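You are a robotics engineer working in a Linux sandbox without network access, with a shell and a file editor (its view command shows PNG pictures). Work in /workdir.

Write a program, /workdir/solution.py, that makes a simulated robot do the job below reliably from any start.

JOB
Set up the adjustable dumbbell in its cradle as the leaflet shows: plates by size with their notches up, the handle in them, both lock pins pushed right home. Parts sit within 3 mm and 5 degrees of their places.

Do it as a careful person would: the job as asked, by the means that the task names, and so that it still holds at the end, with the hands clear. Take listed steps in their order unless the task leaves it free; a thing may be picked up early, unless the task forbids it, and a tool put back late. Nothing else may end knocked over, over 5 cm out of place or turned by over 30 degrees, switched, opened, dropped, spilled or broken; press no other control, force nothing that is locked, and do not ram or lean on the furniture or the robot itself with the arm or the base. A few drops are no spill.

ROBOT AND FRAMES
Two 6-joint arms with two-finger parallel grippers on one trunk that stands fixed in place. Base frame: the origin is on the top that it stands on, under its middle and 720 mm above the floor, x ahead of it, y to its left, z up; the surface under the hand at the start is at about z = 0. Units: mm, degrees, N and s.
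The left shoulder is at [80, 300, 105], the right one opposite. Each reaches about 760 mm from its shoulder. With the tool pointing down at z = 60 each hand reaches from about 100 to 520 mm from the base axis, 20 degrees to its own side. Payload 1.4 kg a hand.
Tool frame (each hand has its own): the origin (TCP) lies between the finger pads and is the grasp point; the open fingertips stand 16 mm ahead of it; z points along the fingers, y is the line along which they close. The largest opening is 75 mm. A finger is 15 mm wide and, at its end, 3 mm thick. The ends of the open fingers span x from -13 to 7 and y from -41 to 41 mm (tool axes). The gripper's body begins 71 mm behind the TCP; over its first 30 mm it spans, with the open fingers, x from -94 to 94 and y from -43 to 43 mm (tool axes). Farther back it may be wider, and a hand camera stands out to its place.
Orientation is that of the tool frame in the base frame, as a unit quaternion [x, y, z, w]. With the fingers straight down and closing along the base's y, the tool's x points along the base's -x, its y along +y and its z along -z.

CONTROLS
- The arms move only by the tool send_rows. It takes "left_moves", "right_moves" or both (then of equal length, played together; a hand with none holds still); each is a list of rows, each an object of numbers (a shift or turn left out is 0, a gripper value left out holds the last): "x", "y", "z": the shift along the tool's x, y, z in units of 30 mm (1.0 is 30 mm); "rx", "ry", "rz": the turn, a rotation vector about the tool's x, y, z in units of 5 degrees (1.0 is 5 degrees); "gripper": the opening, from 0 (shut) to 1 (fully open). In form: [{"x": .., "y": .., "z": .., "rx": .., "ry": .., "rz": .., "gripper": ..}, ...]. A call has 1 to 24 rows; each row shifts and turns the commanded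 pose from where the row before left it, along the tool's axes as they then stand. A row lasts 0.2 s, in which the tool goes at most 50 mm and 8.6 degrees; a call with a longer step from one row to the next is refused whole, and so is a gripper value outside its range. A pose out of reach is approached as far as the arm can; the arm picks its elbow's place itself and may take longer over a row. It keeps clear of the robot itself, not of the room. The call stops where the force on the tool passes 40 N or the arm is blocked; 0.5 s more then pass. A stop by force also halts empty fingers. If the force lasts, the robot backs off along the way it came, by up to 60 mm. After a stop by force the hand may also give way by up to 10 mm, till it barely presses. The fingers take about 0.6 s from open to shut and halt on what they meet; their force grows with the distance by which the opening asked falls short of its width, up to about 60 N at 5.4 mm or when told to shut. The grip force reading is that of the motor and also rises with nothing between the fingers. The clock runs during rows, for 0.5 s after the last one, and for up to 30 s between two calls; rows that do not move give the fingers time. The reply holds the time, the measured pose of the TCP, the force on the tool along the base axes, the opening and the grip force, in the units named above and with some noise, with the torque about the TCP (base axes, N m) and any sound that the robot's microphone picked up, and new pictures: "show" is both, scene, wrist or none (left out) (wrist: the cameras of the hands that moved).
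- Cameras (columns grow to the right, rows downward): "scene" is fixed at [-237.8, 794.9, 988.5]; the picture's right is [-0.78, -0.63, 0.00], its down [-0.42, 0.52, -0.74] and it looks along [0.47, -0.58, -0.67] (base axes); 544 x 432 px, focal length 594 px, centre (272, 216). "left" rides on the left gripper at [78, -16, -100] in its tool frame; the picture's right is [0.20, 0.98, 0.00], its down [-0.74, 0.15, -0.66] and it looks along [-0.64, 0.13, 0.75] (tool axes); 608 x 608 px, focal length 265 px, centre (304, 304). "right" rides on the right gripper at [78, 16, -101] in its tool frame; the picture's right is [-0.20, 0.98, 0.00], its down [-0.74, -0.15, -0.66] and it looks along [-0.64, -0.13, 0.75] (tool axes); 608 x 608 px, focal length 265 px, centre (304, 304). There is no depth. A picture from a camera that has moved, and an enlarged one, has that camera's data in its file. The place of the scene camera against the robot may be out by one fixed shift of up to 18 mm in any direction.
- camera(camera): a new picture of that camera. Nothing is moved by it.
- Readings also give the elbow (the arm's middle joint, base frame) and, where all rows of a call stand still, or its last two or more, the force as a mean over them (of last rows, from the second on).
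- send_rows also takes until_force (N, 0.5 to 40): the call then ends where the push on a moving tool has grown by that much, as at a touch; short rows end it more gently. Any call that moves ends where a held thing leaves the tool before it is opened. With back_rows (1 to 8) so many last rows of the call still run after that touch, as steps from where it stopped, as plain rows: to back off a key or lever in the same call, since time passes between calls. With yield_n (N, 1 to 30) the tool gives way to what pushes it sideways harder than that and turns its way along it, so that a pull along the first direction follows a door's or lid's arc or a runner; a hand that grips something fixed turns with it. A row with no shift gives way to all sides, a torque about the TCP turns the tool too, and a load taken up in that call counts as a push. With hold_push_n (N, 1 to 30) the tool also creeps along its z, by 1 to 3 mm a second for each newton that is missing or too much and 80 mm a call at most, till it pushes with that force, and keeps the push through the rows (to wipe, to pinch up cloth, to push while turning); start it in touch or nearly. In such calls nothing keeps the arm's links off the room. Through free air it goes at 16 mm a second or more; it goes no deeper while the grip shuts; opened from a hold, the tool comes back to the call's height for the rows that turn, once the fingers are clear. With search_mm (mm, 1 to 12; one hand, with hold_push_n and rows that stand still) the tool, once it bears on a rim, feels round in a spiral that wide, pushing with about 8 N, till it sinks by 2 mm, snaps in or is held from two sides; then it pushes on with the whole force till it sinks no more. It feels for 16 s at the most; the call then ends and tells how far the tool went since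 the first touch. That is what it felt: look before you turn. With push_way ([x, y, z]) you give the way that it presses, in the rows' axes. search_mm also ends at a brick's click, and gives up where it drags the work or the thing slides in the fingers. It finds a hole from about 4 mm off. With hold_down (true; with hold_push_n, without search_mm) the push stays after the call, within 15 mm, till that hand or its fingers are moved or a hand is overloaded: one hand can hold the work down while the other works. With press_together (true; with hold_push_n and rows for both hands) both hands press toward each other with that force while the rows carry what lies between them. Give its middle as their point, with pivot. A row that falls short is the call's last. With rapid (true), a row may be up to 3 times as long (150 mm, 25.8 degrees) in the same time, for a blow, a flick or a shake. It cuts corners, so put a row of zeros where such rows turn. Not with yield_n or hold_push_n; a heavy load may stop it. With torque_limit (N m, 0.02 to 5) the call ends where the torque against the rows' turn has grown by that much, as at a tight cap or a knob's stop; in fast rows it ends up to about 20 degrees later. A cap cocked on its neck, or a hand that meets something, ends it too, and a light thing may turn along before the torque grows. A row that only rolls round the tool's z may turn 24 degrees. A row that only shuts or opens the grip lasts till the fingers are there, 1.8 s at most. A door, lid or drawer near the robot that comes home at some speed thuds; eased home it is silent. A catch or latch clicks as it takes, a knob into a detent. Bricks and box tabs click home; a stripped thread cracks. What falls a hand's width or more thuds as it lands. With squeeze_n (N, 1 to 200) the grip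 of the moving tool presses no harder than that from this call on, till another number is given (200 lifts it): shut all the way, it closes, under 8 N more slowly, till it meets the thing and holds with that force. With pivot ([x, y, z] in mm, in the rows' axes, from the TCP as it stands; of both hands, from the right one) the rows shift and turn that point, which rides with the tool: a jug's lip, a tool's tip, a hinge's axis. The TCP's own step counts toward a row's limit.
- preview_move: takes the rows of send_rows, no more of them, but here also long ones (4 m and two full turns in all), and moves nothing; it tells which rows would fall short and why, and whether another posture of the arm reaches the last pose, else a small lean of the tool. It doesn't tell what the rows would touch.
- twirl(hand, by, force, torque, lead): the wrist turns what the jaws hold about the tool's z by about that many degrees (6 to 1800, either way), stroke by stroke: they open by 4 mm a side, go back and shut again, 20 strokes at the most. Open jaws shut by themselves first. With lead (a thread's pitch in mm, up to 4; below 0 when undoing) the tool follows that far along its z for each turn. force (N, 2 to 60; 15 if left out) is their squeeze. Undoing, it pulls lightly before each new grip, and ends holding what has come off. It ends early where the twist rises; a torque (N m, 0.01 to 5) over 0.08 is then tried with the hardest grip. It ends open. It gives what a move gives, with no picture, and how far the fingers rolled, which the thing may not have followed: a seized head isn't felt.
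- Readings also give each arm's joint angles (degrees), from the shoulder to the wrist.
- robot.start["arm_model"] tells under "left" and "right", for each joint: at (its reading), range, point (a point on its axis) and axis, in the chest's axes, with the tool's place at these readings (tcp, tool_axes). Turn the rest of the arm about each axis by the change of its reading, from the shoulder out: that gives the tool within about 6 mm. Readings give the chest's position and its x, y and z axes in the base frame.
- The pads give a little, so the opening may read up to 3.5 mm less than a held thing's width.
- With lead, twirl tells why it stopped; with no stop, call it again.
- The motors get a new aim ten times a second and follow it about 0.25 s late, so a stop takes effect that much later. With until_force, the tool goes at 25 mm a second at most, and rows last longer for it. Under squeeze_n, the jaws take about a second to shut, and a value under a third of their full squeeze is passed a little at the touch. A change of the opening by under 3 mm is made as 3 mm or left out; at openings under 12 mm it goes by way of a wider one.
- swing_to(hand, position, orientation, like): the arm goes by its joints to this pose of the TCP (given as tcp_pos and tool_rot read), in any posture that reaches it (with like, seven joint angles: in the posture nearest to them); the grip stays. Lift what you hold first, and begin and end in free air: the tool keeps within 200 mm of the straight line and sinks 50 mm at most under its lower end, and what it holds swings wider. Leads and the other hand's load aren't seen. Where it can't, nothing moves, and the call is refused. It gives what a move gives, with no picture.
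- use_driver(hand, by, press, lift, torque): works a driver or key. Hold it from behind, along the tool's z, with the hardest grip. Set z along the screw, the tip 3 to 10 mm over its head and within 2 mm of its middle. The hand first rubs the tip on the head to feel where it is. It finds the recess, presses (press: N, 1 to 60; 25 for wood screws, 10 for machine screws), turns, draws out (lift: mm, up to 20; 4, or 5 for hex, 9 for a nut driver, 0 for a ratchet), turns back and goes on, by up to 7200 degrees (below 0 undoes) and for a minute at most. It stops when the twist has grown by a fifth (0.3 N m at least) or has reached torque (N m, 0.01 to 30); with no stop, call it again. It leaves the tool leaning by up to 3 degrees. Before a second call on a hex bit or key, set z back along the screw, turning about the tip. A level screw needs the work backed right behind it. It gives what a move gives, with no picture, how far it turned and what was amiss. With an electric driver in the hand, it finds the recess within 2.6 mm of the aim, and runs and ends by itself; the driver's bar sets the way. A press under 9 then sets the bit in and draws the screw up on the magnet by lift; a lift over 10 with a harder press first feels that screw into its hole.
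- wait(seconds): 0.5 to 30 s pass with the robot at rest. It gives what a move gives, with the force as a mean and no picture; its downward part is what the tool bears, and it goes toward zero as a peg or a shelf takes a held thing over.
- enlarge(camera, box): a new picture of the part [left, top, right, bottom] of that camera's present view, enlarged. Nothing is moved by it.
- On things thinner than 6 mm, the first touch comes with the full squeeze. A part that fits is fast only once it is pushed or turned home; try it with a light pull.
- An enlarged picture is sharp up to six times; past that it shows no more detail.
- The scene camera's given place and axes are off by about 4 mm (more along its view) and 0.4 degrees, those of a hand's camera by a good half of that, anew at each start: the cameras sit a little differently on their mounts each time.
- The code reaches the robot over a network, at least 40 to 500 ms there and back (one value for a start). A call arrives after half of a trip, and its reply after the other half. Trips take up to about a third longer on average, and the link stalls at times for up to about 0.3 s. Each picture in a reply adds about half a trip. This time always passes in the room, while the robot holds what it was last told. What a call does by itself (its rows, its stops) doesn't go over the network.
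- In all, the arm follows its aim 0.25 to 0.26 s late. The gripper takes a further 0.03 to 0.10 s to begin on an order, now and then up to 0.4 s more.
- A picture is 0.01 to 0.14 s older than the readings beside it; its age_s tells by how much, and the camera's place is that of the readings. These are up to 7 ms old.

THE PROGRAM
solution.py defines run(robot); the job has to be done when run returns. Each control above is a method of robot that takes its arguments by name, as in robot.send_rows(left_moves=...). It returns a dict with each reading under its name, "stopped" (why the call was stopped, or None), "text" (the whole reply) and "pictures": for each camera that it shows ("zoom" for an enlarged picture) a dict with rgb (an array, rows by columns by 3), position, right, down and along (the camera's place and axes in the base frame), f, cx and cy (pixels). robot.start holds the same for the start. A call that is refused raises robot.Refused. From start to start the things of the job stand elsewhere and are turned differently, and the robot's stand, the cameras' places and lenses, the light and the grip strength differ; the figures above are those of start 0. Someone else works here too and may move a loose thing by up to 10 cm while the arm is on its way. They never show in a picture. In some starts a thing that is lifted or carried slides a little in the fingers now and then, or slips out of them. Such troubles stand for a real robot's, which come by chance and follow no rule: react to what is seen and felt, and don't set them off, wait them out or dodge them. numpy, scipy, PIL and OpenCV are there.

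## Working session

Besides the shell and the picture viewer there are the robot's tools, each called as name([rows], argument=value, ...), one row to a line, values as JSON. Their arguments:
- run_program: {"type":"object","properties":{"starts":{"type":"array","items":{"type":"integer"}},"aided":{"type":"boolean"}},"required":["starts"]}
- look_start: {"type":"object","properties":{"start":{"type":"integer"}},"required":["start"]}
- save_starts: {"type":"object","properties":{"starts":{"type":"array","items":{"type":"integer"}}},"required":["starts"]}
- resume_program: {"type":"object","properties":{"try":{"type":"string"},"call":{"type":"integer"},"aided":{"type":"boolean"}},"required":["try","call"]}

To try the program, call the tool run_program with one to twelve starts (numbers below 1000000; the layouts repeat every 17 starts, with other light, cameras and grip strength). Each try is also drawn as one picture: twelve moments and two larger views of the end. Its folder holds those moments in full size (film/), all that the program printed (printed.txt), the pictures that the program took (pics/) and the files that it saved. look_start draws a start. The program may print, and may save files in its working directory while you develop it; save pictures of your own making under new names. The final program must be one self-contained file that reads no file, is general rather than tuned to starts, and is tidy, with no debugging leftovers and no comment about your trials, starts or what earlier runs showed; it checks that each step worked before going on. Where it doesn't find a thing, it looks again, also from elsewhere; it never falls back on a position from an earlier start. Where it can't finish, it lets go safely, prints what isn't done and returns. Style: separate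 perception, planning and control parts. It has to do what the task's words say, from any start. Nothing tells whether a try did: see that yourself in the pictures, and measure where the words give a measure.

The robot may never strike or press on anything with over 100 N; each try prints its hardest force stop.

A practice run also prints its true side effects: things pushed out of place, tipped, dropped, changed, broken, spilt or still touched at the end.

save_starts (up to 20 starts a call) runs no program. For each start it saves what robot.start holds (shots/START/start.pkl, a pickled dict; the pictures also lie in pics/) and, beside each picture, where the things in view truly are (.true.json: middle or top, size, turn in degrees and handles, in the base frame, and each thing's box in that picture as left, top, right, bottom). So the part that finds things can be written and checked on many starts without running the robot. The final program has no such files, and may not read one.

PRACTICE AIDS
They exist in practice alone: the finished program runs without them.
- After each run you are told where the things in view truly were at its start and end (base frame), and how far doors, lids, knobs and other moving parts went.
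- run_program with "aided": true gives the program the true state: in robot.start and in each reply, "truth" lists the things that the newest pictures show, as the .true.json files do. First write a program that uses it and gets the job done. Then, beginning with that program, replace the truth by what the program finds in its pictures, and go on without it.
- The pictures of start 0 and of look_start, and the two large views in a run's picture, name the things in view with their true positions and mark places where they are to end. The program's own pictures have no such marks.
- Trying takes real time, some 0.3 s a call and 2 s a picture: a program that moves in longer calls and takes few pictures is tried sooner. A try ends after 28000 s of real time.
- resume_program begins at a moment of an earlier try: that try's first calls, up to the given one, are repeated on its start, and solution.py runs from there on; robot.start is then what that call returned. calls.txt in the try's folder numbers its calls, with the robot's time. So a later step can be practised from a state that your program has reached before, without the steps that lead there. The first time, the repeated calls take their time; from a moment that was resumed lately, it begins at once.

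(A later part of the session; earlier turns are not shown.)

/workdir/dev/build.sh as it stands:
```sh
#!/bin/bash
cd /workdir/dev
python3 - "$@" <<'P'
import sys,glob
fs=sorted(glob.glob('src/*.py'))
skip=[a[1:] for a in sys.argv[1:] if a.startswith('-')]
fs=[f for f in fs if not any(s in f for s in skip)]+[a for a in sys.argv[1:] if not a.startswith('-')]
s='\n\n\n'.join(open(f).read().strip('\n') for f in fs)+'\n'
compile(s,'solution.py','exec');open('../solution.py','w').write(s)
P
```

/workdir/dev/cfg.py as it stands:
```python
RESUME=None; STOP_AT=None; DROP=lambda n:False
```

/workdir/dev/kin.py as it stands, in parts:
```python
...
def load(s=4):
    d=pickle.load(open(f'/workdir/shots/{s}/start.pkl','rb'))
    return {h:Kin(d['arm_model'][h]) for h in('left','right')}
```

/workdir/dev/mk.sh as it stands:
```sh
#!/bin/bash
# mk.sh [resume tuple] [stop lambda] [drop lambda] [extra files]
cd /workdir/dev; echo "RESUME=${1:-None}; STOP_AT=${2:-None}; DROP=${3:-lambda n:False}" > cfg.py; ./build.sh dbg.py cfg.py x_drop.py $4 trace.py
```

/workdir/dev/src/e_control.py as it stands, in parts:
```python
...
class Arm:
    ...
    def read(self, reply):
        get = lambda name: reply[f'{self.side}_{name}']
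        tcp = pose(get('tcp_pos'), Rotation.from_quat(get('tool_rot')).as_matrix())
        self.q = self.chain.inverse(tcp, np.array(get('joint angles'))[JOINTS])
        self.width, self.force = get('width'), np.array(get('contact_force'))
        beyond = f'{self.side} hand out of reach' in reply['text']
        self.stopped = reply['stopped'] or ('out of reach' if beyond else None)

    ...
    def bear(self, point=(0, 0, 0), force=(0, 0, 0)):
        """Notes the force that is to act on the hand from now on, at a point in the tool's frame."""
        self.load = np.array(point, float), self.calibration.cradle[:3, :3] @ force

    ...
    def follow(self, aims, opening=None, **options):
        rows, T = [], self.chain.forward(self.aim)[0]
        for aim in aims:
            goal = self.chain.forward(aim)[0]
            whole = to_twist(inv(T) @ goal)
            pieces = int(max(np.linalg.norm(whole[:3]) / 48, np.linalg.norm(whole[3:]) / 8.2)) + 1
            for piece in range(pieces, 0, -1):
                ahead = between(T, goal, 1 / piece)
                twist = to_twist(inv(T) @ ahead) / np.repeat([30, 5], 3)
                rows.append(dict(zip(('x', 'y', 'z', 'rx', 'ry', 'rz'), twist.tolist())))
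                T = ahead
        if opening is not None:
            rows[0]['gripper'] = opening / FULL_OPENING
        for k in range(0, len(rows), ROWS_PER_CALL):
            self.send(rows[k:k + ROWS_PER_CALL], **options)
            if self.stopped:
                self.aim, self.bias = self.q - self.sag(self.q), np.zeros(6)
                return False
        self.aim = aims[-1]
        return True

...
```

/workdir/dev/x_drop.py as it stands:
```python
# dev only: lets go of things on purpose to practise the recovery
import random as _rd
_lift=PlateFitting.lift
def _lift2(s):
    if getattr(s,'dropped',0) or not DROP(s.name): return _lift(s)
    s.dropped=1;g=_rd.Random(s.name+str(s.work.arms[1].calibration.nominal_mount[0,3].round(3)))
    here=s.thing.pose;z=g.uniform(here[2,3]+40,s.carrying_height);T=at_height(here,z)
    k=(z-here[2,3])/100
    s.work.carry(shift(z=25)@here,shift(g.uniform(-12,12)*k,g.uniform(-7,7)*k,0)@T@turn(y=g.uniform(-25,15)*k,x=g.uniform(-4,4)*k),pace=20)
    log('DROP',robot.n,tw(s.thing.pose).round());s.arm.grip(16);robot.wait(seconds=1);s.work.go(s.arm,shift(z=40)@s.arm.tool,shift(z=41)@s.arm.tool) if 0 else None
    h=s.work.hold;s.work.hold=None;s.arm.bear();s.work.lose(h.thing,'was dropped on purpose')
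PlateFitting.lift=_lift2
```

```bash
cd /workdir && grep -A8 "STOPPED" runs/026_start307/log.txt | cut -c1-400 | head -40; echo; grep -E "go [0-9]+ r" runs/026_start307/log.txt | awk '$2>255' | cut -c1-110 | head -120
```

```text
  go 275 r [  82. -252.  234.] err [10.1  0.4  4.4  0.4 -4.1  0. ] F [-0.8 -0.4 -0.3] w 0.0 STOPPED stopped in row 9 (right hand): the held thing left the tool; the commanded pose is now the measured one q [ 5. 13. 63. 74. 91.  0.]
time: 453.7
left_tcp_pos: [315.4, 164.6, 245.7]
left_tool_rot: [0.456, 0.691, -0.178, 0.532]
left_contact_force: [-0.4, -0.4, 0.3]
left_wrist_torque: [-0.03, 0.03, 0.0]
left_width: 75.1
left_gripper_force: 0.1
left_joint angles: [11.6, -38.4, 0.0, 126.4, 29.6, 53.0, -32.3]
--
  go 296 r [ -36. -275.   82.] err [ 2.7  2.  18.9  3.8 -4.6 -0.6] F [-0.8 -1.5  1. ] w 0.0 STOPPED stopped in row 7 (right hand): the held thing left the tool; the commanded pose is now the measured one q [-41.   0. 138.  54.  33.  65.]
time: 498.5
left_tcp_pos: [315.5, 164.7, 245.7]
left_tool_rot: [0.455, 0.691, -0.178, 0.533]
left_contact_force: [-0.6, 0.5, -0.2]
left_wrist_torque: [0.01, -0.01, -0.01]
left_width: 75.1
left_gripper_force: 0.0
left_joint angles: [11.6, -38.5, 0.0, 126.4, 29.6, 53.0, -32.3]
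--
  go 383 r [-163.   -9.  172.] err [  6.7  12.8 -63.9   4.7  -1.6  -0.3] F [-0.1 -1.1 -1.3] w 0.0 STOPPED stopped in row 5 (right hand): the held thing left the tool; the commanded pose is now the measured one q [ 78.  -5. 114.  44.  98. -42.]
time: 682.8
left_tcp_pos: [315.6, 164.9, 245.8]
left_tool_rot: [0.456, 0.69, -0.178, 0.533]
left_contact_force: [0.1, 0.1, -0.1]
left_wrist_torque: [0.02, 0.02, -0.03]
left_width: 75.1
left_gripper_force: 0.0
left_joint angles: [11.5, -38.5, 0.0, 126.4, 29.6, 53.0, -32.3]

  go 269 r [  81. -257.  145.] err [ 0.6 -0.6 -0.  -0.  -0.5 -0. ] F [ 1.5 -0.5  0.5] w 27.2 
  go 271 r [  81. -255.  131.] err [ 0.2 -1.3 -1.  -0.3  0.  -0.2] F [ 0.3 -0.5  1.2] w 27.2 
  go 273 r [  81. -254.  110.] err [ 1.1  1.5  0.6  0.4 -0.3 -0.1] F [0.3 0.  1. ] w 27.2 
  go 275 r [  82. -252.  234.] err [10.1  0.4  4.4  0.4 -4.1  0. ] F [-0.8 -0.4 -0.3] w 0.0 STOPPED stopped in
  go 277 r [  79. -251.  180.] err [-16.8  -1.1 -15.6  -0.6   5.3   0.1] F [ 1.  -0.7  1.1] w 75.1 
  go 279 r [ 100. -306.  180.] err [-3.1 -3.1 -7.  -0.9  1.1  0.2] F [-0.9  0.  -0.9] w 75.1 
  go 281 r [ 100. -196.  180.] err [-2.9  6.  -4.6  1.7  0.9 -0.2] F [ 1.9 -0.9  0.7] w 75.1 
  go 283 r [ -93. -329.  117.] err [-1.4 -3.7 19.2 -1.1 -0.8 -0. ] F [0.1 0.9 0.8] w 54.0 
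  go 285 r [ -98. -334.   40.] err [-11.1  -4.2   0.1  -1.3   0.6  -0.2] F [-0.1  0.3  1.6] w 54.0 
  go 287 r [ -95. -344.   24.] err [-8.2 -1.   2.2 -0.2  1.2  0.7] F [-3.2  4.2  9.3] w 53.6 
  go 289 r [ -95. -351.   15.] err [10.1 -4.4  8.2 -1.3 -3.   0.1] F [-4.3  4.6 12.3] w 53.8 
  go 292 r [ -79. -356.  168.] err [21.9  0.1 -9.1  0.3  0.6  0.3] F [-0.2 -0.3 -6.2] w 40.9 
  go 294 r [ -36. -275.  107.] err [-17.2  -8.3 -15.3  -3.6   3.4   0. ] F [ 0.2  0.2 -4.6] w 40.9 
  go 296 r [ -36. -275.   82.] err [ 2.7  2.  18.9  3.8 -4.6 -0.6] F [-0.8 -1.5  1. ] w 0.0 STOPPED stopped in
  go 298 r [ -33. -273.  186.] err [ -1.    2.5 -13.6  -2.8   2.    1.1] F [ 0.3  0.1 -1. ] w 0.0 
  go 300 r [ -32. -263.  180.] err [-11.3   4.9 -14.2  -1.2   5.4   2.8] F [0.1 0.  0.2] w 74.5 
  go 302 r [ -11. -317.  180.] err [ 1.2  1.5 -0.8 -1.2 -0.1  0.6] F [-0.1  0.  -0.5] w 74.5 
  go 304 r [ -11. -208.  180.] err [-5.7 -0.6 -8.2  1.2  2.9 -0.1] F [1.6 0.4 0. ] w 74.5 
  go 307 r [  -5. -333.  113.] err [ 2.3 -7.3  6.4 -2.9 -1.6 -0.3] F [0.3 0.1 0.8] w 53.5 
  go 309 r [  -5. -334.   41.] err [ 0.  -6.9  1.1 -0.1  0.1 -0.9] F [0.4 0.2 0.9] w 53.5 
  go 311 r [   0. -322.   25.] err [-0.4 -2.9 -0.4  0.1 -0.5  0.4] F [ 0.8 -1.  -0.4] w 53.5 
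  go 313 r [   4. -316.   17.] err [-1.2 -3.  -0.1  0.3  0.7 -0.6] F [-1.8 -2.4  6.7] w 53.5 
  go 316 r [   2. -321.  161.] err [ 3.3  8.  -5.1 -0.4  0.8  0.1] F [-1.7  0.6 -6. ] w 40.9 
  go 319 r [ -45. -263.  122.] err [ 1.6 -6.8  3.  -1.4  0.6 -1.6] F [-0.2  0.  -5.6] w 40.9 
  go 321 r [ -44. -264.   96.] err [-2.9 -3.8 -2.   0.   0.8 -0.3] F [-0.3  1.  -5.4] w 40.9 
  go 323 r [ -44. -264.   84.] err [ 0.8 -2.9 -0.5 -0.1 -0.1 -0.3] F [ 0.  -0.8 -5.3] w 40.9 
  go 324 r [ -44. -264.   72.] err [ 0.2 -1.6  2.5  0.3 -0.4 -0.5] F [-1.4 -0.5 -3.2] w 40.9 
  go 327 r [ -59. -297.   97.] err [ 7.1 -3.9  4.7 -0.4 -1.8 -1.1] F [-0.4  0.8 -0.1] w 53.8 
  go 328 r [ -52. -300.  183.] err [ 1.6  3.9  2.8 -2.4 -1.8 -2.3] F [-0.2 -1.3  0. ] w 53.8 
  go 329 r [ -32. -258.  140.] err [-15.1   5.6 -16.4  -0.2   6.8   4. ] F [1.9 0.9 0.6] w 26.8 
  go 331 r [ -30. -255.  126.] err [-3.  -0.1 -3.1 -0.5  0.7  1.5] F [0.8 0.4 0.2] w 26.8 
  go 333 r [ -29. -258.  106.] err [-0.4  1.5 -0.2  0.3  0.   0.5] F [ 1.2 -0.5  0.9] w 26.8 
  go 335 r [ -30. -256.  233.] err [ 0.6  5.6 -4.2 -0.1  0.5  0.1] F [-1.2 -1.5 -6.9] w 9.7 
  go 336 r [-36. -94. 227.] err [ 1.1 -1.3 -7.7  0.9  2.5 -0.1] F [-0.1 -0.6 -6.5] w 9.7 
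  go 337 r [-25. -94. 174.] err [ 1.   1.3 -3.3 -0.2 -0.1  0.5] F [ 0.3  1.4 -4.8] w 9.7 
  go 340 r [-23. -98. 159.] err [ 1.8  0.6  2.7  0.4 -0.3  0.2] F [ 0.7  0.7 -5.4] w 9.7 
  go 342 r [-23. -98. 157.] err [-0.2  0.2 -0.6 -0.4 -0.2 -0.1] F [ 0.1  0.8 -3.8] w 9.7 
  go 344 r [-23. -98. 155.] err [-0.3  1.1  0.8  0.   0.   0.3] F [ 1.6 -0.2 -4.3] w 9.7 
  go 346 r [-23. -98. 153.] err [ 1.6 -0.8  0.4 -0.2 -0.2 -0.4] F [ 0.5  0.5 -4. ] w 9.7 
  go 348 r [-23. -98. 123.] err [ 0.2  0.9 -2.  -0.2  0.3 -0.1] F [ 0.5  1.6 -5.1] w 9.7 
  go 353 r [-25. -96. 150.] err [-1.  -0.7 -1.6 -0.4  0.6  0.1] F [-1.1 -1.4 -0.5] w 15.7 
  go 355 r [  83. -370.  143.] err [ 0.7 -2.5 16.  -4.  -1.7  0.9] F [0.  0.  1.4] w 26.6 
  go 357 r [  80. -368.  130.] err [ 0.2 -1.6  0.3 -0.4 -0.2  0.7] F [0.3 0.5 0.4] w 26.6 
  go 359 r [  80. -368.  109.] err [-0.9 -1.7 -0.  -0.7  0.2 -0.1] F [ 0.  -0.1  1.1] w 26.6 
  go 361 r [  79. -369.  234.] err [-0.2  5.4 -1.  -0.1 -0.6  0.6] F [-1.7 -0.2 -7. ] w 9.7 
  go 362 r [-36. -80. 227.] err [  1.5   3.1 -10.4   1.    4.9  -1.2] F [-0.4 -0.7 -6.8] w 9.7 
  go 363 r [-25. -80. 174.] err [ 0.1  0.7 -3.5 -0.4  0.2 -0. ] F [ 0.5 -0.2 -3.7] w 9.7 
  go 366 r [-24. -84. 161.] err [ 0.4  0.6  0.2 -0.4  0.3  0. ] F [ 0.5  1.5 -3.6] w 9.7 
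  go 368 r [-24. -84. 132.] err [ 1.7  0.5 -0.3 -0.3  0.2 -0.3] F [ 0.7  0.8 -5.7] w 9.7 
  go 373 r [-24. -82. 150.] err [ 0.7 -0.6 -0.2  0.  -0.1  0. ] F [-0.1 -0.5 -1.3] w 15.7 
  go 375 r [-132.  -73.  166.] err [-0.3 -0.   1.4  0.9  0.6 -0.5] F [0.7 1.1 0.4] w 75.1 
  go 377 r [-161.  -11.  142.] err [-1.9  0.1  2.6  1.   1.5 -0.4] F [0.2 1.2 1.5] w 59.9 
  go 379 r [-161.  -13.   93.] err [-0.3  0.6 -0.2  0.   0.1 -0.4] F [0.8 0.1 1.2] w 59.9 
  go 381 r [-161.  -13.   43.] err [-2.8  2.7 -0.4  0.1  0.4  0.1] F [-0.4  0.4  0.1] w 59.9 
  go 383 r [-163.   -9.  172.] err [  6.7  12.8 -63.9   4.7  -1.6  -0.3] F [-0.1 -1.1 -1.3] w 0.0 STOPPED stop
  go 385 r [-156.    4.  159.] err [ -6.5 -13.1 -20.2  -5.8   2.5   0.5] F [-0.1 -1.2 -0.2] w 0.0 
  go 386 r [ -29. -181.  236.] err [-0.6 -4.6  8.3 -5.6 -1.1  0.2] F [0.5 0.8 1.4] w 74.7 
  go 396 r [-161.   -9.  143.] err [ -7.1  -3.6 -22.2   2.2   5.7  -5.5] F [-0.1  1.   1.3] w 59.8 
  go 398 r [-162.  -10.   93.] err [-3.7 -3.1 -3.2  0.1  0.6 -0.5] F [-0.1  1.1  0.6] w 59.8 
  go 400 r [-162.  -11.   43.] err [-2.6 -3.5 -4.3 -0.3  0.4  0.4] F [0.  0.  1.7] w 59.8 
  go 402 r [-162.  -10.  168.] err [ 4.9  7.7  1.3  1.3 -0.3 -0.1] F [ 0.2 -0.7 -7. ] w 26.8 
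  go 405 r [  0.  -1. 168.] err [ 3.8 -1.3 -3.5 -1.5 -1.7  0.8] F [-1.8 -2.5 -6.7] w 26.8 
  go 408 r [  2.  -1. 163.] err [ 1.7 -1.2 -2.5 -0.7 -0.6 -0.1] F [ 0.   1.5 -5.5] w 26.8 
  go 411 r [  2.  -1. 162.] err [ 0.3  0.1 -2.7 -0.4  0.4 -0. ] F [-0.1  1.1 -5.3] w 26.8 
  go 414 r [  1.  -1. 143.] err [ 1.2 -1.2  1.1 -0.  -0.4 -0.4] F [ 1.5  1.7 -4.7] w 26.8 
  go 417 r [  1.  -1. 128.] err [-0.1 -0.1  2.3  0.2  0.2 -0.2] F [ 0.7  1.7 -6.4] w 26.8 
  go 420 r [ 1. -1. 92.] err [ 0.8 -0.6 -0.3  0.3 -0.4  0.2] F [-0.2  0.8 -4.2] w 26.8 
  go 423 r [ 1. -1. 90.] err [ 1.  -0.4  0.9  0.1 -0.3  0.2] F [-0.8 -1.6 -7.4] w 26.8 
  go 426 r [ 1. -1. 89.] err [ 1.5 -0.7  2.   0.2 -0.4  0.2] F [ 0.1 -0.1 -7.5] w 26.8 
  go 429 r [ 1. -1. 70.] err [ 0.6  0.4  2.5  0.6 -0.4  0.2] F [ 0.5  0.  -3.5] w 26.8 
  go 432 r [ 0. -1. 56.] err [ 1.2  0.4  3.3  0.6 -0.6  0.1] F [-1.7  1.  -2.9] w 26.8 
  go 437 r [ -0.  -1. 159.] err [-3.5 -3.9 -4.1 -1.1  1.  -0.2] F [ 0.   0.5 -0.3] w 44.8 
  go 439 r [ -29. -181.  236.] err [-6.7  0.3 21.8 -4.2 -1.3  1.1] F [-0.7  0.7  0.5] w 74.9 
  go 484 r [-103. -270.  166.] err [12.3 -4.  -5.6  0.  -2.7 -4.6] F [ 0.2 -0.1  0.9] w 74.9 
  go 486 r [-119. -345.  110.] err [  1.7 -15.2  10.   -5.1  -1.6  -4.2] F [0.9 0.  1. ] w 49.9 
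  go 488 r [-119. -345.   66.] err [-7.6 -0.7  0.5 -0.1  0.3 -0.7] F [0.2 0.1 0.9] w 49.9 
  go 490 r [-119. -344.   38.] err [-6.5  1.8  0.8  0.1  0.5  0.2] F [-0.6 -0.3  0.7] w 49.9 
  go 492 r [-120. -345.   23.] err [-3.3  0.9  0.8  0.4  0.4  0.2] F [ 0.  -1.   1.5] w 49.9 
  go 494 r [-121. -344.   71.] err [ 5.9 -3.1 -3.3 -0.8 -0.5  0.3] F [-0.9  0.5 -1.4] w 22.1 
  go 495 r [ -72. -350.   54.] err [-1.6  2.3 -2.5  0.4  0.9  0. ] F [-0.1  2.  -0.6] w 22.1 
  go 497 r [  -0. -290.   67.] err [-8.2  5.5 -9.2  1.   2.5  0.7] F [-1.9  0.4 -0.7] w 22.1 
  go 499 r [  -0. -287.   45.] err [-3.7  0.6 -2.7  0.5  1.1  0.5] F [ 0.1 -1.2  0. ] w 22.1 
  go 501 r [   3. -295.   68.] err [ 2.8  1.9 -1.4 -0.3 -0.5  0.7] F [ 0.1 -0.3 -0.8] w 22.1 
  go 503 r [   1. -281.   52.] err [-1.1  1.9 -1.1  0.2 -0.2  0.4] F [ 1.3 -1.  -0.9] w 22.1 
  go 505 r [   3. -295.   68.] err [ 3.1  1.2 -0.2 -0.1 -0.2  0.2] F [-1.5  1.2 -1.4] w 22.1 
  go 507 r [   1. -281.   52.] err [-0.5  0.8  0.2  0.   0.2  0.1] F [ 2.5 -1.5  0.2] w 22.1 
  go 509 r [  -0. -265.   45.] err [-1.7 -7.  -2.3 -0.6 -0.4  0.2] F [-0.2 -5.3  0.4] w 22.1 
  go 511 r [  -0. -295.   45.] err [ 2.  -1.2  0.8 -0.3 -0.8  0.2] F [-1.8  0.8 -1. ] w 22.1 
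  go 513 r [ -70. -351.   53.] err [ 7.7 -5.1  5.  -1.7 -1.1 -0.9] F [ 1.1 -0.7 -0.6] w 22.1 
  go 515 r [  -0. -290.   68.] err [-6.5  2.5 -6.1  0.5  1.   0.4] F [ 0.6  0.3 -0.6] w 22.1 
  go 517 r [  -0. -287.   46.] err [-3.1 -0.9 -1.8  0.5  0.5  0.4] F [-0.5 -0.7  0.4] w 22.1 
  go 519 r [   2. -295.   70.] err [ 3.3  1.3 -1.3 -0.2 -0.5  0. ] F [ 0.5 -0.2 -1.2] w 22.1 
  go 521 r [   0. -281.   53.] err [-0.1  0.9  0.2  0.3  0.1  0.1] F [ 1.1 -1.  -0.5] w 22.1 
  go 523 r [   3. -295.   70.] err [ 3.4  0.7 -0.2 -0.4 -0.3 -0.1] F [-0.8  0.1 -0.8] w 22.1 
  go 525 r [   0. -281.   53.] err [-0.4  0.1 -0.   0.  -0.2  0.3] F [ 1.2 -0.9 -1.9] w 22.1 
  go 527 r [  -0. -265.   46.] err [-1.6 -7.1 -2.4 -0.9 -0.5  0.1] F [-0.9 -6.1  1.2] w 22.1 
  go 529 r [  -0. -295.   46.] err [ 2.1 -0.4 -0.5 -0.7 -0.3 -0.2] F [ 0.4  0.5 -0.8] w 22.1 
  go 531 r [ -70. -351.   54.] err [ 7.7 -5.1  4.6 -1.4 -1.3 -1.1] F [ 2.1 -1.2 -0.7] w 22.1 
  go 533 r [  -0. -290.   68.] err [-4.1  2.6 -5.3  0.6  1.1  0.8] F [-0.7  1.  -0.1] w 22.1 
  go 535 r [  -0. -287.   46.] err [-6.   1.1 -2.2  0.6  0.9  0.3] F [0.2 0.4 0.4] w 22.1 
  go 537 r [   3. -295.   69.] err [ 1.8  2.1 -1.2 -0.1  0.   0.3] F [-0.2  1.  -1.3] w 22.1 
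  go 539 r [   1. -281.   53.] err [-1.8  0.2 -0.5  0.2  0.5  0.3] F [ 1.4  0.1 -1. ] w 22.1 
  go 541 r [   3. -295.   69.] err [ 3.6  0.  -0.1 -0.6 -0.3 -0.2] F [-1.   1.  -0.7] w 22.1 
  go 543 r [   0. -281.   53.] err [ 0.5 -0.1 -0.3 -0.1 -0.4 -0.1] F [ 0.3 -0.9 -1. ] w 22.1 
  go 545 r [  -0. -265.   46.] err [-1.3 -0.1 -0.4  0.1  0.2 -0.1] F [ 2.1 -0.4 -0.4] w 22.1 
  go 547 r [  -0. -235.   46.] err [-1.7 -1.3 -1.9  0.6 -0.  -0.3] F [ 1.7 -0.6 -0.9] w 22.1 
  go 549 r [  -0. -205.   46.] err [-1.4  0.  -1.7  1.1  0.3 -0.3] F [ 3.4 -1.3 -1. ] w 22.1 
  go 551 r [  -0. -181.   46.] err [-1.3 -1.4 -1.5  1.4 -0.2 -0.3] F [ 1.7 -1.4  0.9] w 22.1 
  go 555 r [  -9. -229.   56.] err [-3.5  1.1 -1.1  0.9  1.1  0.1] F [-0.5  0.5  0.7] w 50.0 
  go 557 r [  -0. -210.   45.] err [-6.2  2.5 -0.8  1.2  0.6  0.6] F [ 0.2 -0.6  0. ] w 0.0 
  go 559 r [  -0. -195.   45.] err [-4.4  0.6 -2.4  0.6  0.8  0.4] F [ 1.  -1.  -1.1] w 0.0 
  go 560 r [  -0. -195.   45.] err [-7.6  5.6  0.5  1.1  1.7  0.7] F [ -0.5 -11.7   0.2] w 0.0 
  go 561 r [  -8. -234.   58.] err [ 1.6 -0.2 -0.5 -0.5  0.2 -0.1] F [-0.9  0.6  0. ] w 0.0 
  go 563 r [  -5. -234.  159.] err [ 6.9  4.5 -1.3 -0.7 -0.8  0. ] F [-0.3 -1.5 -0.3] w 0.0 
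  go 565 r [ -29. -181.  236.] err [-13.2  14.3  -5.6  -1.7   2.3   6.5] F [0.1 0.7 0.1] w 75.1 
```

```bash
cd /workdir && grep -l swing_to dev/*.py dev/src*/*.py 2>/dev/null; sed -n 270,280p runs/026_start307/calls.txt | cut -c1-300; ls runs/026_start307 | head; ls runs/026_start307/pics | wc -l
```

```text
270 445.9 s camera
271 447.7 s send_rows
272 447.9 s camera
273 449.9 s send_rows
274 450.9 s send_rows
275 453.7 s send_rows
276 454.5 s send_rows
277 456.3 s send_rows
278 456.4 s camera
279 459.8 s send_rows
280 459.9 s camera
calls.pkl
calls.txt
film
film.png
log.txt
pics
printed.txt
solution.py
trace.pkl
472
```

```bash
cd /workdir && python3 - <<'P'
import pickle,numpy as np
for s,ns in ((307,(275,296,383)),(306,(167,289))):
    calls,st=pickle.load(open(f'runs/026_start{s}/calls.pkl','rb'))
    for n in ns:
        for c in calls[n-2:n+2]:
            o=c[3];print(s,c[0],c[1],len(c[2].get('right_moves',[])),o['time'],o['right_tcp_pos'],o['right_joint angles'],o['stopped'] and o['stopped'][:30])
        print()
P
```

```text
307 274 send_rows 1 450.9 [434.3, -271.7, 120.2] [4.5, 8.7, 0.0, 97.3, 48.6, 90.5, 0.4] None
307 275 send_rows 10 453.7 [441.6, -271.2, 249.1] [4.6, 12.9, 0.0, 63.2, 74.3, 90.7, 0.5] stopped in row 9 (right hand):
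307 276 send_rows 1 454.5 [441.6, -271.2, 249.1] [4.6, 12.9, 0.0, 63.2, 74.3, 90.7, 0.5] None
307 277 send_rows 6 456.3 [413.7, -271.1, 172.6] [5.2, 8.4, 0.0, 84.9, 64.9, 91.6, 1.9] None
Traceback (most recent call last):
  File "<stdin>", line 6, in <module>
KeyError: 'time'
```

```bash
cd /workdir && python3 - <<'P'
import pickle,numpy as np
for s,ns in ((307,(275,296,383)),(306,(167,289))):
    calls,st=pickle.load(open(f'runs/026_start{s}/calls.pkl','rb'))
    for n in ns:
        for c in calls[n-2:n+2]:
            o=c[3]
            if 'time' in o: print(s,c[0],c[1],len(c[2].get('right_moves',[])),o['time'],o['right_tcp_pos'],o['right_joint angles'],o['stopped'])
        print()
P
grep -A3 -E "go (167|289) " runs/026_start306/log.txt | cut -c1-120;  grep -E "go (169|171|173|175|291|293|295|297) " runs/026_start306/log.txt | cut -c1-120
```

```text
307 274 send_rows 1 450.9 [434.3, -271.7, 120.2] [4.5, 8.7, 0.0, 97.3, 48.6, 90.5, 0.4] None
307 275 send_rows 10 453.7 [441.6, -271.2, 249.1] [4.6, 12.9, 0.0, 63.2, 74.3, 90.7, 0.5] stopped in row 9 (right hand): the held thing left the tool; the commanded pose is now the measured one
307 276 send_rows 1 454.5 [441.6, -271.2, 249.1] [4.6, 12.9, 0.0, 63.2, 74.3, 90.7, 0.5] None
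307 277 send_rows 6 456.3 [413.7, -271.1, 172.6] [5.2, 8.4, 0.0, 84.9, 64.9, 91.6, 1.9] None

307 296 send_rows 7 498.5 [303.3, -299.4, 102.6] [-41.4, 0.3, 0.0, 137.9, 54.5, 32.9, 64.7] stopped in row 7 (right hand): the held thing left the tool; the commanded pose is now the measured one
307 297 send_rows 1 499.3 [303.4, -299.7, 102.5] [-41.4, 0.2, 0.0, 137.9, 54.5, 33.0, 64.7] None
307 298 send_rows 8 501.6 [302.6, -296.9, 174.7] [-39.9, -8.6, 0.0, 125.5, 73.5, 36.2, 67.0] None

307 382 send_rows 1 681.2 [170.4, -3.7, 54.6] [78.7, -0.7, 0.0, 124.0, 34.7, 97.4, -42.0] None
307 383 send_rows 14 682.8 [176.9, 7.8, 121.7] [78.4, -5.1, 0.0, 114.0, 44.2, 98.0, -42.3] stopped in row 5 (right hand): the held thing left the tool; the commanded pose is now the measured one
307 384 send_rows 1 683.6 [176.8, 7.8, 121.3] [78.4, -5.1, 0.0, 114.0, 44.1, 97.9, -42.3] None
307 385 send_rows 6 685.5 [170.3, -5.0, 149.9] [78.3, -3.1, 0.0, 103.9, 58.3, 96.5, -42.4] None

306 166 send_rows 1 287.9 [433.6, -238.5, 100.7] [9.2, 13.1, 0.0, 95.6, 49.8, 91.8, 8.4] None
306 167 send_rows 10 289.7 [441.3, -238.0, 186.0] [8.8, 13.3, 0.0, 76.5, 65.5, 91.0, 7.9] stopped in row 6 (right hand): the held thing left the tool; the commanded pose is now the measured one
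306 168 send_rows 1 290.6 [441.1, -237.7, 186.2] [8.8, 13.3, 0.0, 76.5, 65.5, 91.1, 7.9] None
306 169 send_rows 4 292.2 [420.2, -239.1, 169.7] [9.4, 12.8, 0.0, 79.9, 67.8, 91.9, 8.8] None

306 288 send_rows 1 518.1 [432.3, -391.8, 110.7] [-15.1, 14.1, 0.0, 92.1, 52.6, 83.5, -13.7] None
306 289 send_rows 10 519.6 [443.6, -394.2, 179.5] [-14.9, 14.2, 0.0, 77.2, 63.4, 83.7, -13.6] stopped in row 4 (right hand): the held thing left the tool; the commanded pose is now the measured one
306 290 send_rows 1 520.5 [443.5, -394.5, 180.0] [-15.0, 14.1, 0.0, 77.2, 63.5, 83.7, -13.7] None
306 291 send_rows 4 522.1 [421.0, -393.5, 174.3] [-15.9, 14.1, 0.0, 77.3, 68.7, 83.0, -14.8] None

  go 167 r [  82. -220.  221.] err [  8.4   1.3 -37.4   0.6  -2.9   0.4] F [-2.1  0.1 -1.1] w 0.0 STOPPED stopped in row
time: 289.7
left_tcp_pos: [322.4, 165.0, 233.5]
left_tool_rot: [0.469, 0.701, -0.173, 0.509]
--
  go 289 r [  79. -365.  231.] err [ 12.1  -2.8 -55.   -1.   -3.7   0.1] F [-2.   0.2 -1.7] w 0.0 STOPPED stopped in row
time: 519.6
left_tcp_pos: [323.5, 167.0, 234.5]
left_tool_rot: [0.468, 0.702, -0.167, 0.51]
  go 169 r [  79. -218.  180.] err [ -9.4  -2.  -12.4  -0.7   3.8  -0.3] F [1.7 0.6 0.8] w 74.9 
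  go 171 r [ 100. -273.  180.] err [-3.2 -1.7 -3.1 -0.6  0.8  0.4] F [-3.5 -0.4 -1.4] w 74.9 
  go 173 r [ 100. -164.  180.] err [-4.6  0.8 -4.7  0.6  1.2 -0.2] F [-0.1  0.  -0.8] w 74.9 
  go 175 r [  81. -218.  145.] err [-1.7 -1.1  0.3 -0.2  0.4 -0.3] F [ 1.1 -0.4  0.9] w 27.3 
  go 291 r [  79. -369.  180.] err [-10.3   1.7  -8.3   0.7   3.3   0.1] F [-1.1  0.4 -0.4] w 74.5 
  go 293 r [ 100. -424.  180.] err [ -6.4   0.4 -10.8  -0.5   1.4  -0.8] F [-0.4 -0.2 -0.8] w 74.5 
  go 295 r [ 100. -315.  180.] err [ 1.7  2.8 -1.3  1.9  0.6 -0. ] F [ 1.9 -0.3  1.2] w 74.5 
  go 297 r [  77. -366.  144.] err [-1.7 -1.   2.3 -0.9  0.1  0.5] F [ 0.1 -0.3  0.9] w 26.6 
```

```bash
cd /workdir/dev && python3 - <<'P'
s=open('src/e_control.py').read()
old="""            if self.stopped:
                self.aim, self.bias"""
new="""            if self.stopped:
                if 'left the tool' in self.stopped:
                    self.bear()
                self.aim, self.bias"""
assert old in s
open('src/e_control.py','w').write(s.replace(old,new))
P
cd ../runs; for f in */log.txt; do grep -B6 "left the tool" $f | grep -E "grip|go " | tail -n +1 | awk -v f=$(dirname $f) '/grip/{g=$2} /STOPPED/{print f, "grip@"g, $0}' | sed -E 's/F \[.*w /w /; s/\(right hand.*//; s/\(left hand.*//' | cut -c1-170; done
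```

```text
014_start1 grip@134   go 135 r [  75. -180.  203.] err [10.6  1.9 -8.7  0.8 -0.8 -0.6] w the measured one q [18.  3. 87. 53. 97. 11.]
019_start102 grip@166   go 167 l [-30. 113. 228.] err [ 12.2  -1.4 -55.1  -1.4   1.9   0.5] w the measured one q [ 38.   7.  87.  69. 103.  38.]
019_start104 grip@154   go 155 l [ 74. 373. 214.] err [10.2  1.2  0.4  0.3 -2.2  0.2] w the measured one q [ 0.  2. 85. 58. 92.  2.]
019_start108 grip@100   go 101 r [  73. -290.  202.] err [ 13.3  -1.2 -47.1   0.2   5.   -0.1] w the measured one q [-2.  9. 90. 55. 88. -4.]
019_start110 grip@158   go 159 l [-43. 112. 217.] err [10.8 -4.3 -3.4 -1.9 -0.3  0.6] w the measured one q [ 49.  -6.  96.  59. 119.  43.]
020_start108 grip@126   go 127 l [ 80. 257. 220.] err [  8.   -1.7 -60.   -0.3  -2.1  -0.1] w the measured one q [11. 12. 82. 62. 94. 10.]
020_start108 grip@140   go 141 l [ 73. 256. 218.] err [ 10.2  -0.5 -58.8   1.8  -2.7   0.2] w the measured one q [12. 11. 84. 61. 97. 12.]
020_start108 grip@228   go 229 r [  82. -328.  220.] err [  8.2  -2.  -63.9  -0.3  -2.7  -0. ] w the measured one q [ -8.  16.  80.  63.  86. -10.]
026_start306 grip@166   go 167 r [  82. -220.  221.] err [  8.4   1.3 -37.4   0.6  -2.9   0.4] w the measured one q [ 9. 13. 76. 66. 91.  8.]
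026_start306 grip@288   go 289 r [  79. -365.  231.] err [ 12.1  -2.8 -55.   -1.   -3.7   0.1] w the measured one q [-15.  14.  77.  64.  84. -14.]
026_start307 grip@274   go 275 r [  82. -252.  234.] err [10.1  0.4  4.4  0.4 -4.1  0. ] w the measured one q [ 5. 13. 63. 74. 91.  0.]
026_start307 grip@291   go 296 r [ -36. -275.   82.] err [ 2.7  2.  18.9  3.8 -4.6 -0.6] w the measured one q [-41.   0. 138.  54.  33.  65.]
026_start307 grip@382   go 383 r [-163.   -9.  172.] err [  6.7  12.8 -63.9   4.7  -1.6  -0.3] w the measured one q [ 78.  -5. 114.  44.  98. -42.]
```

```bash
cd /workdir/dev && ./mk.sh None "lambda k:'handle' in k" "lambda n:'slot 6' in n or 'slot 3' in n or 'slot 2' in n"
```

```text
(no output)
```

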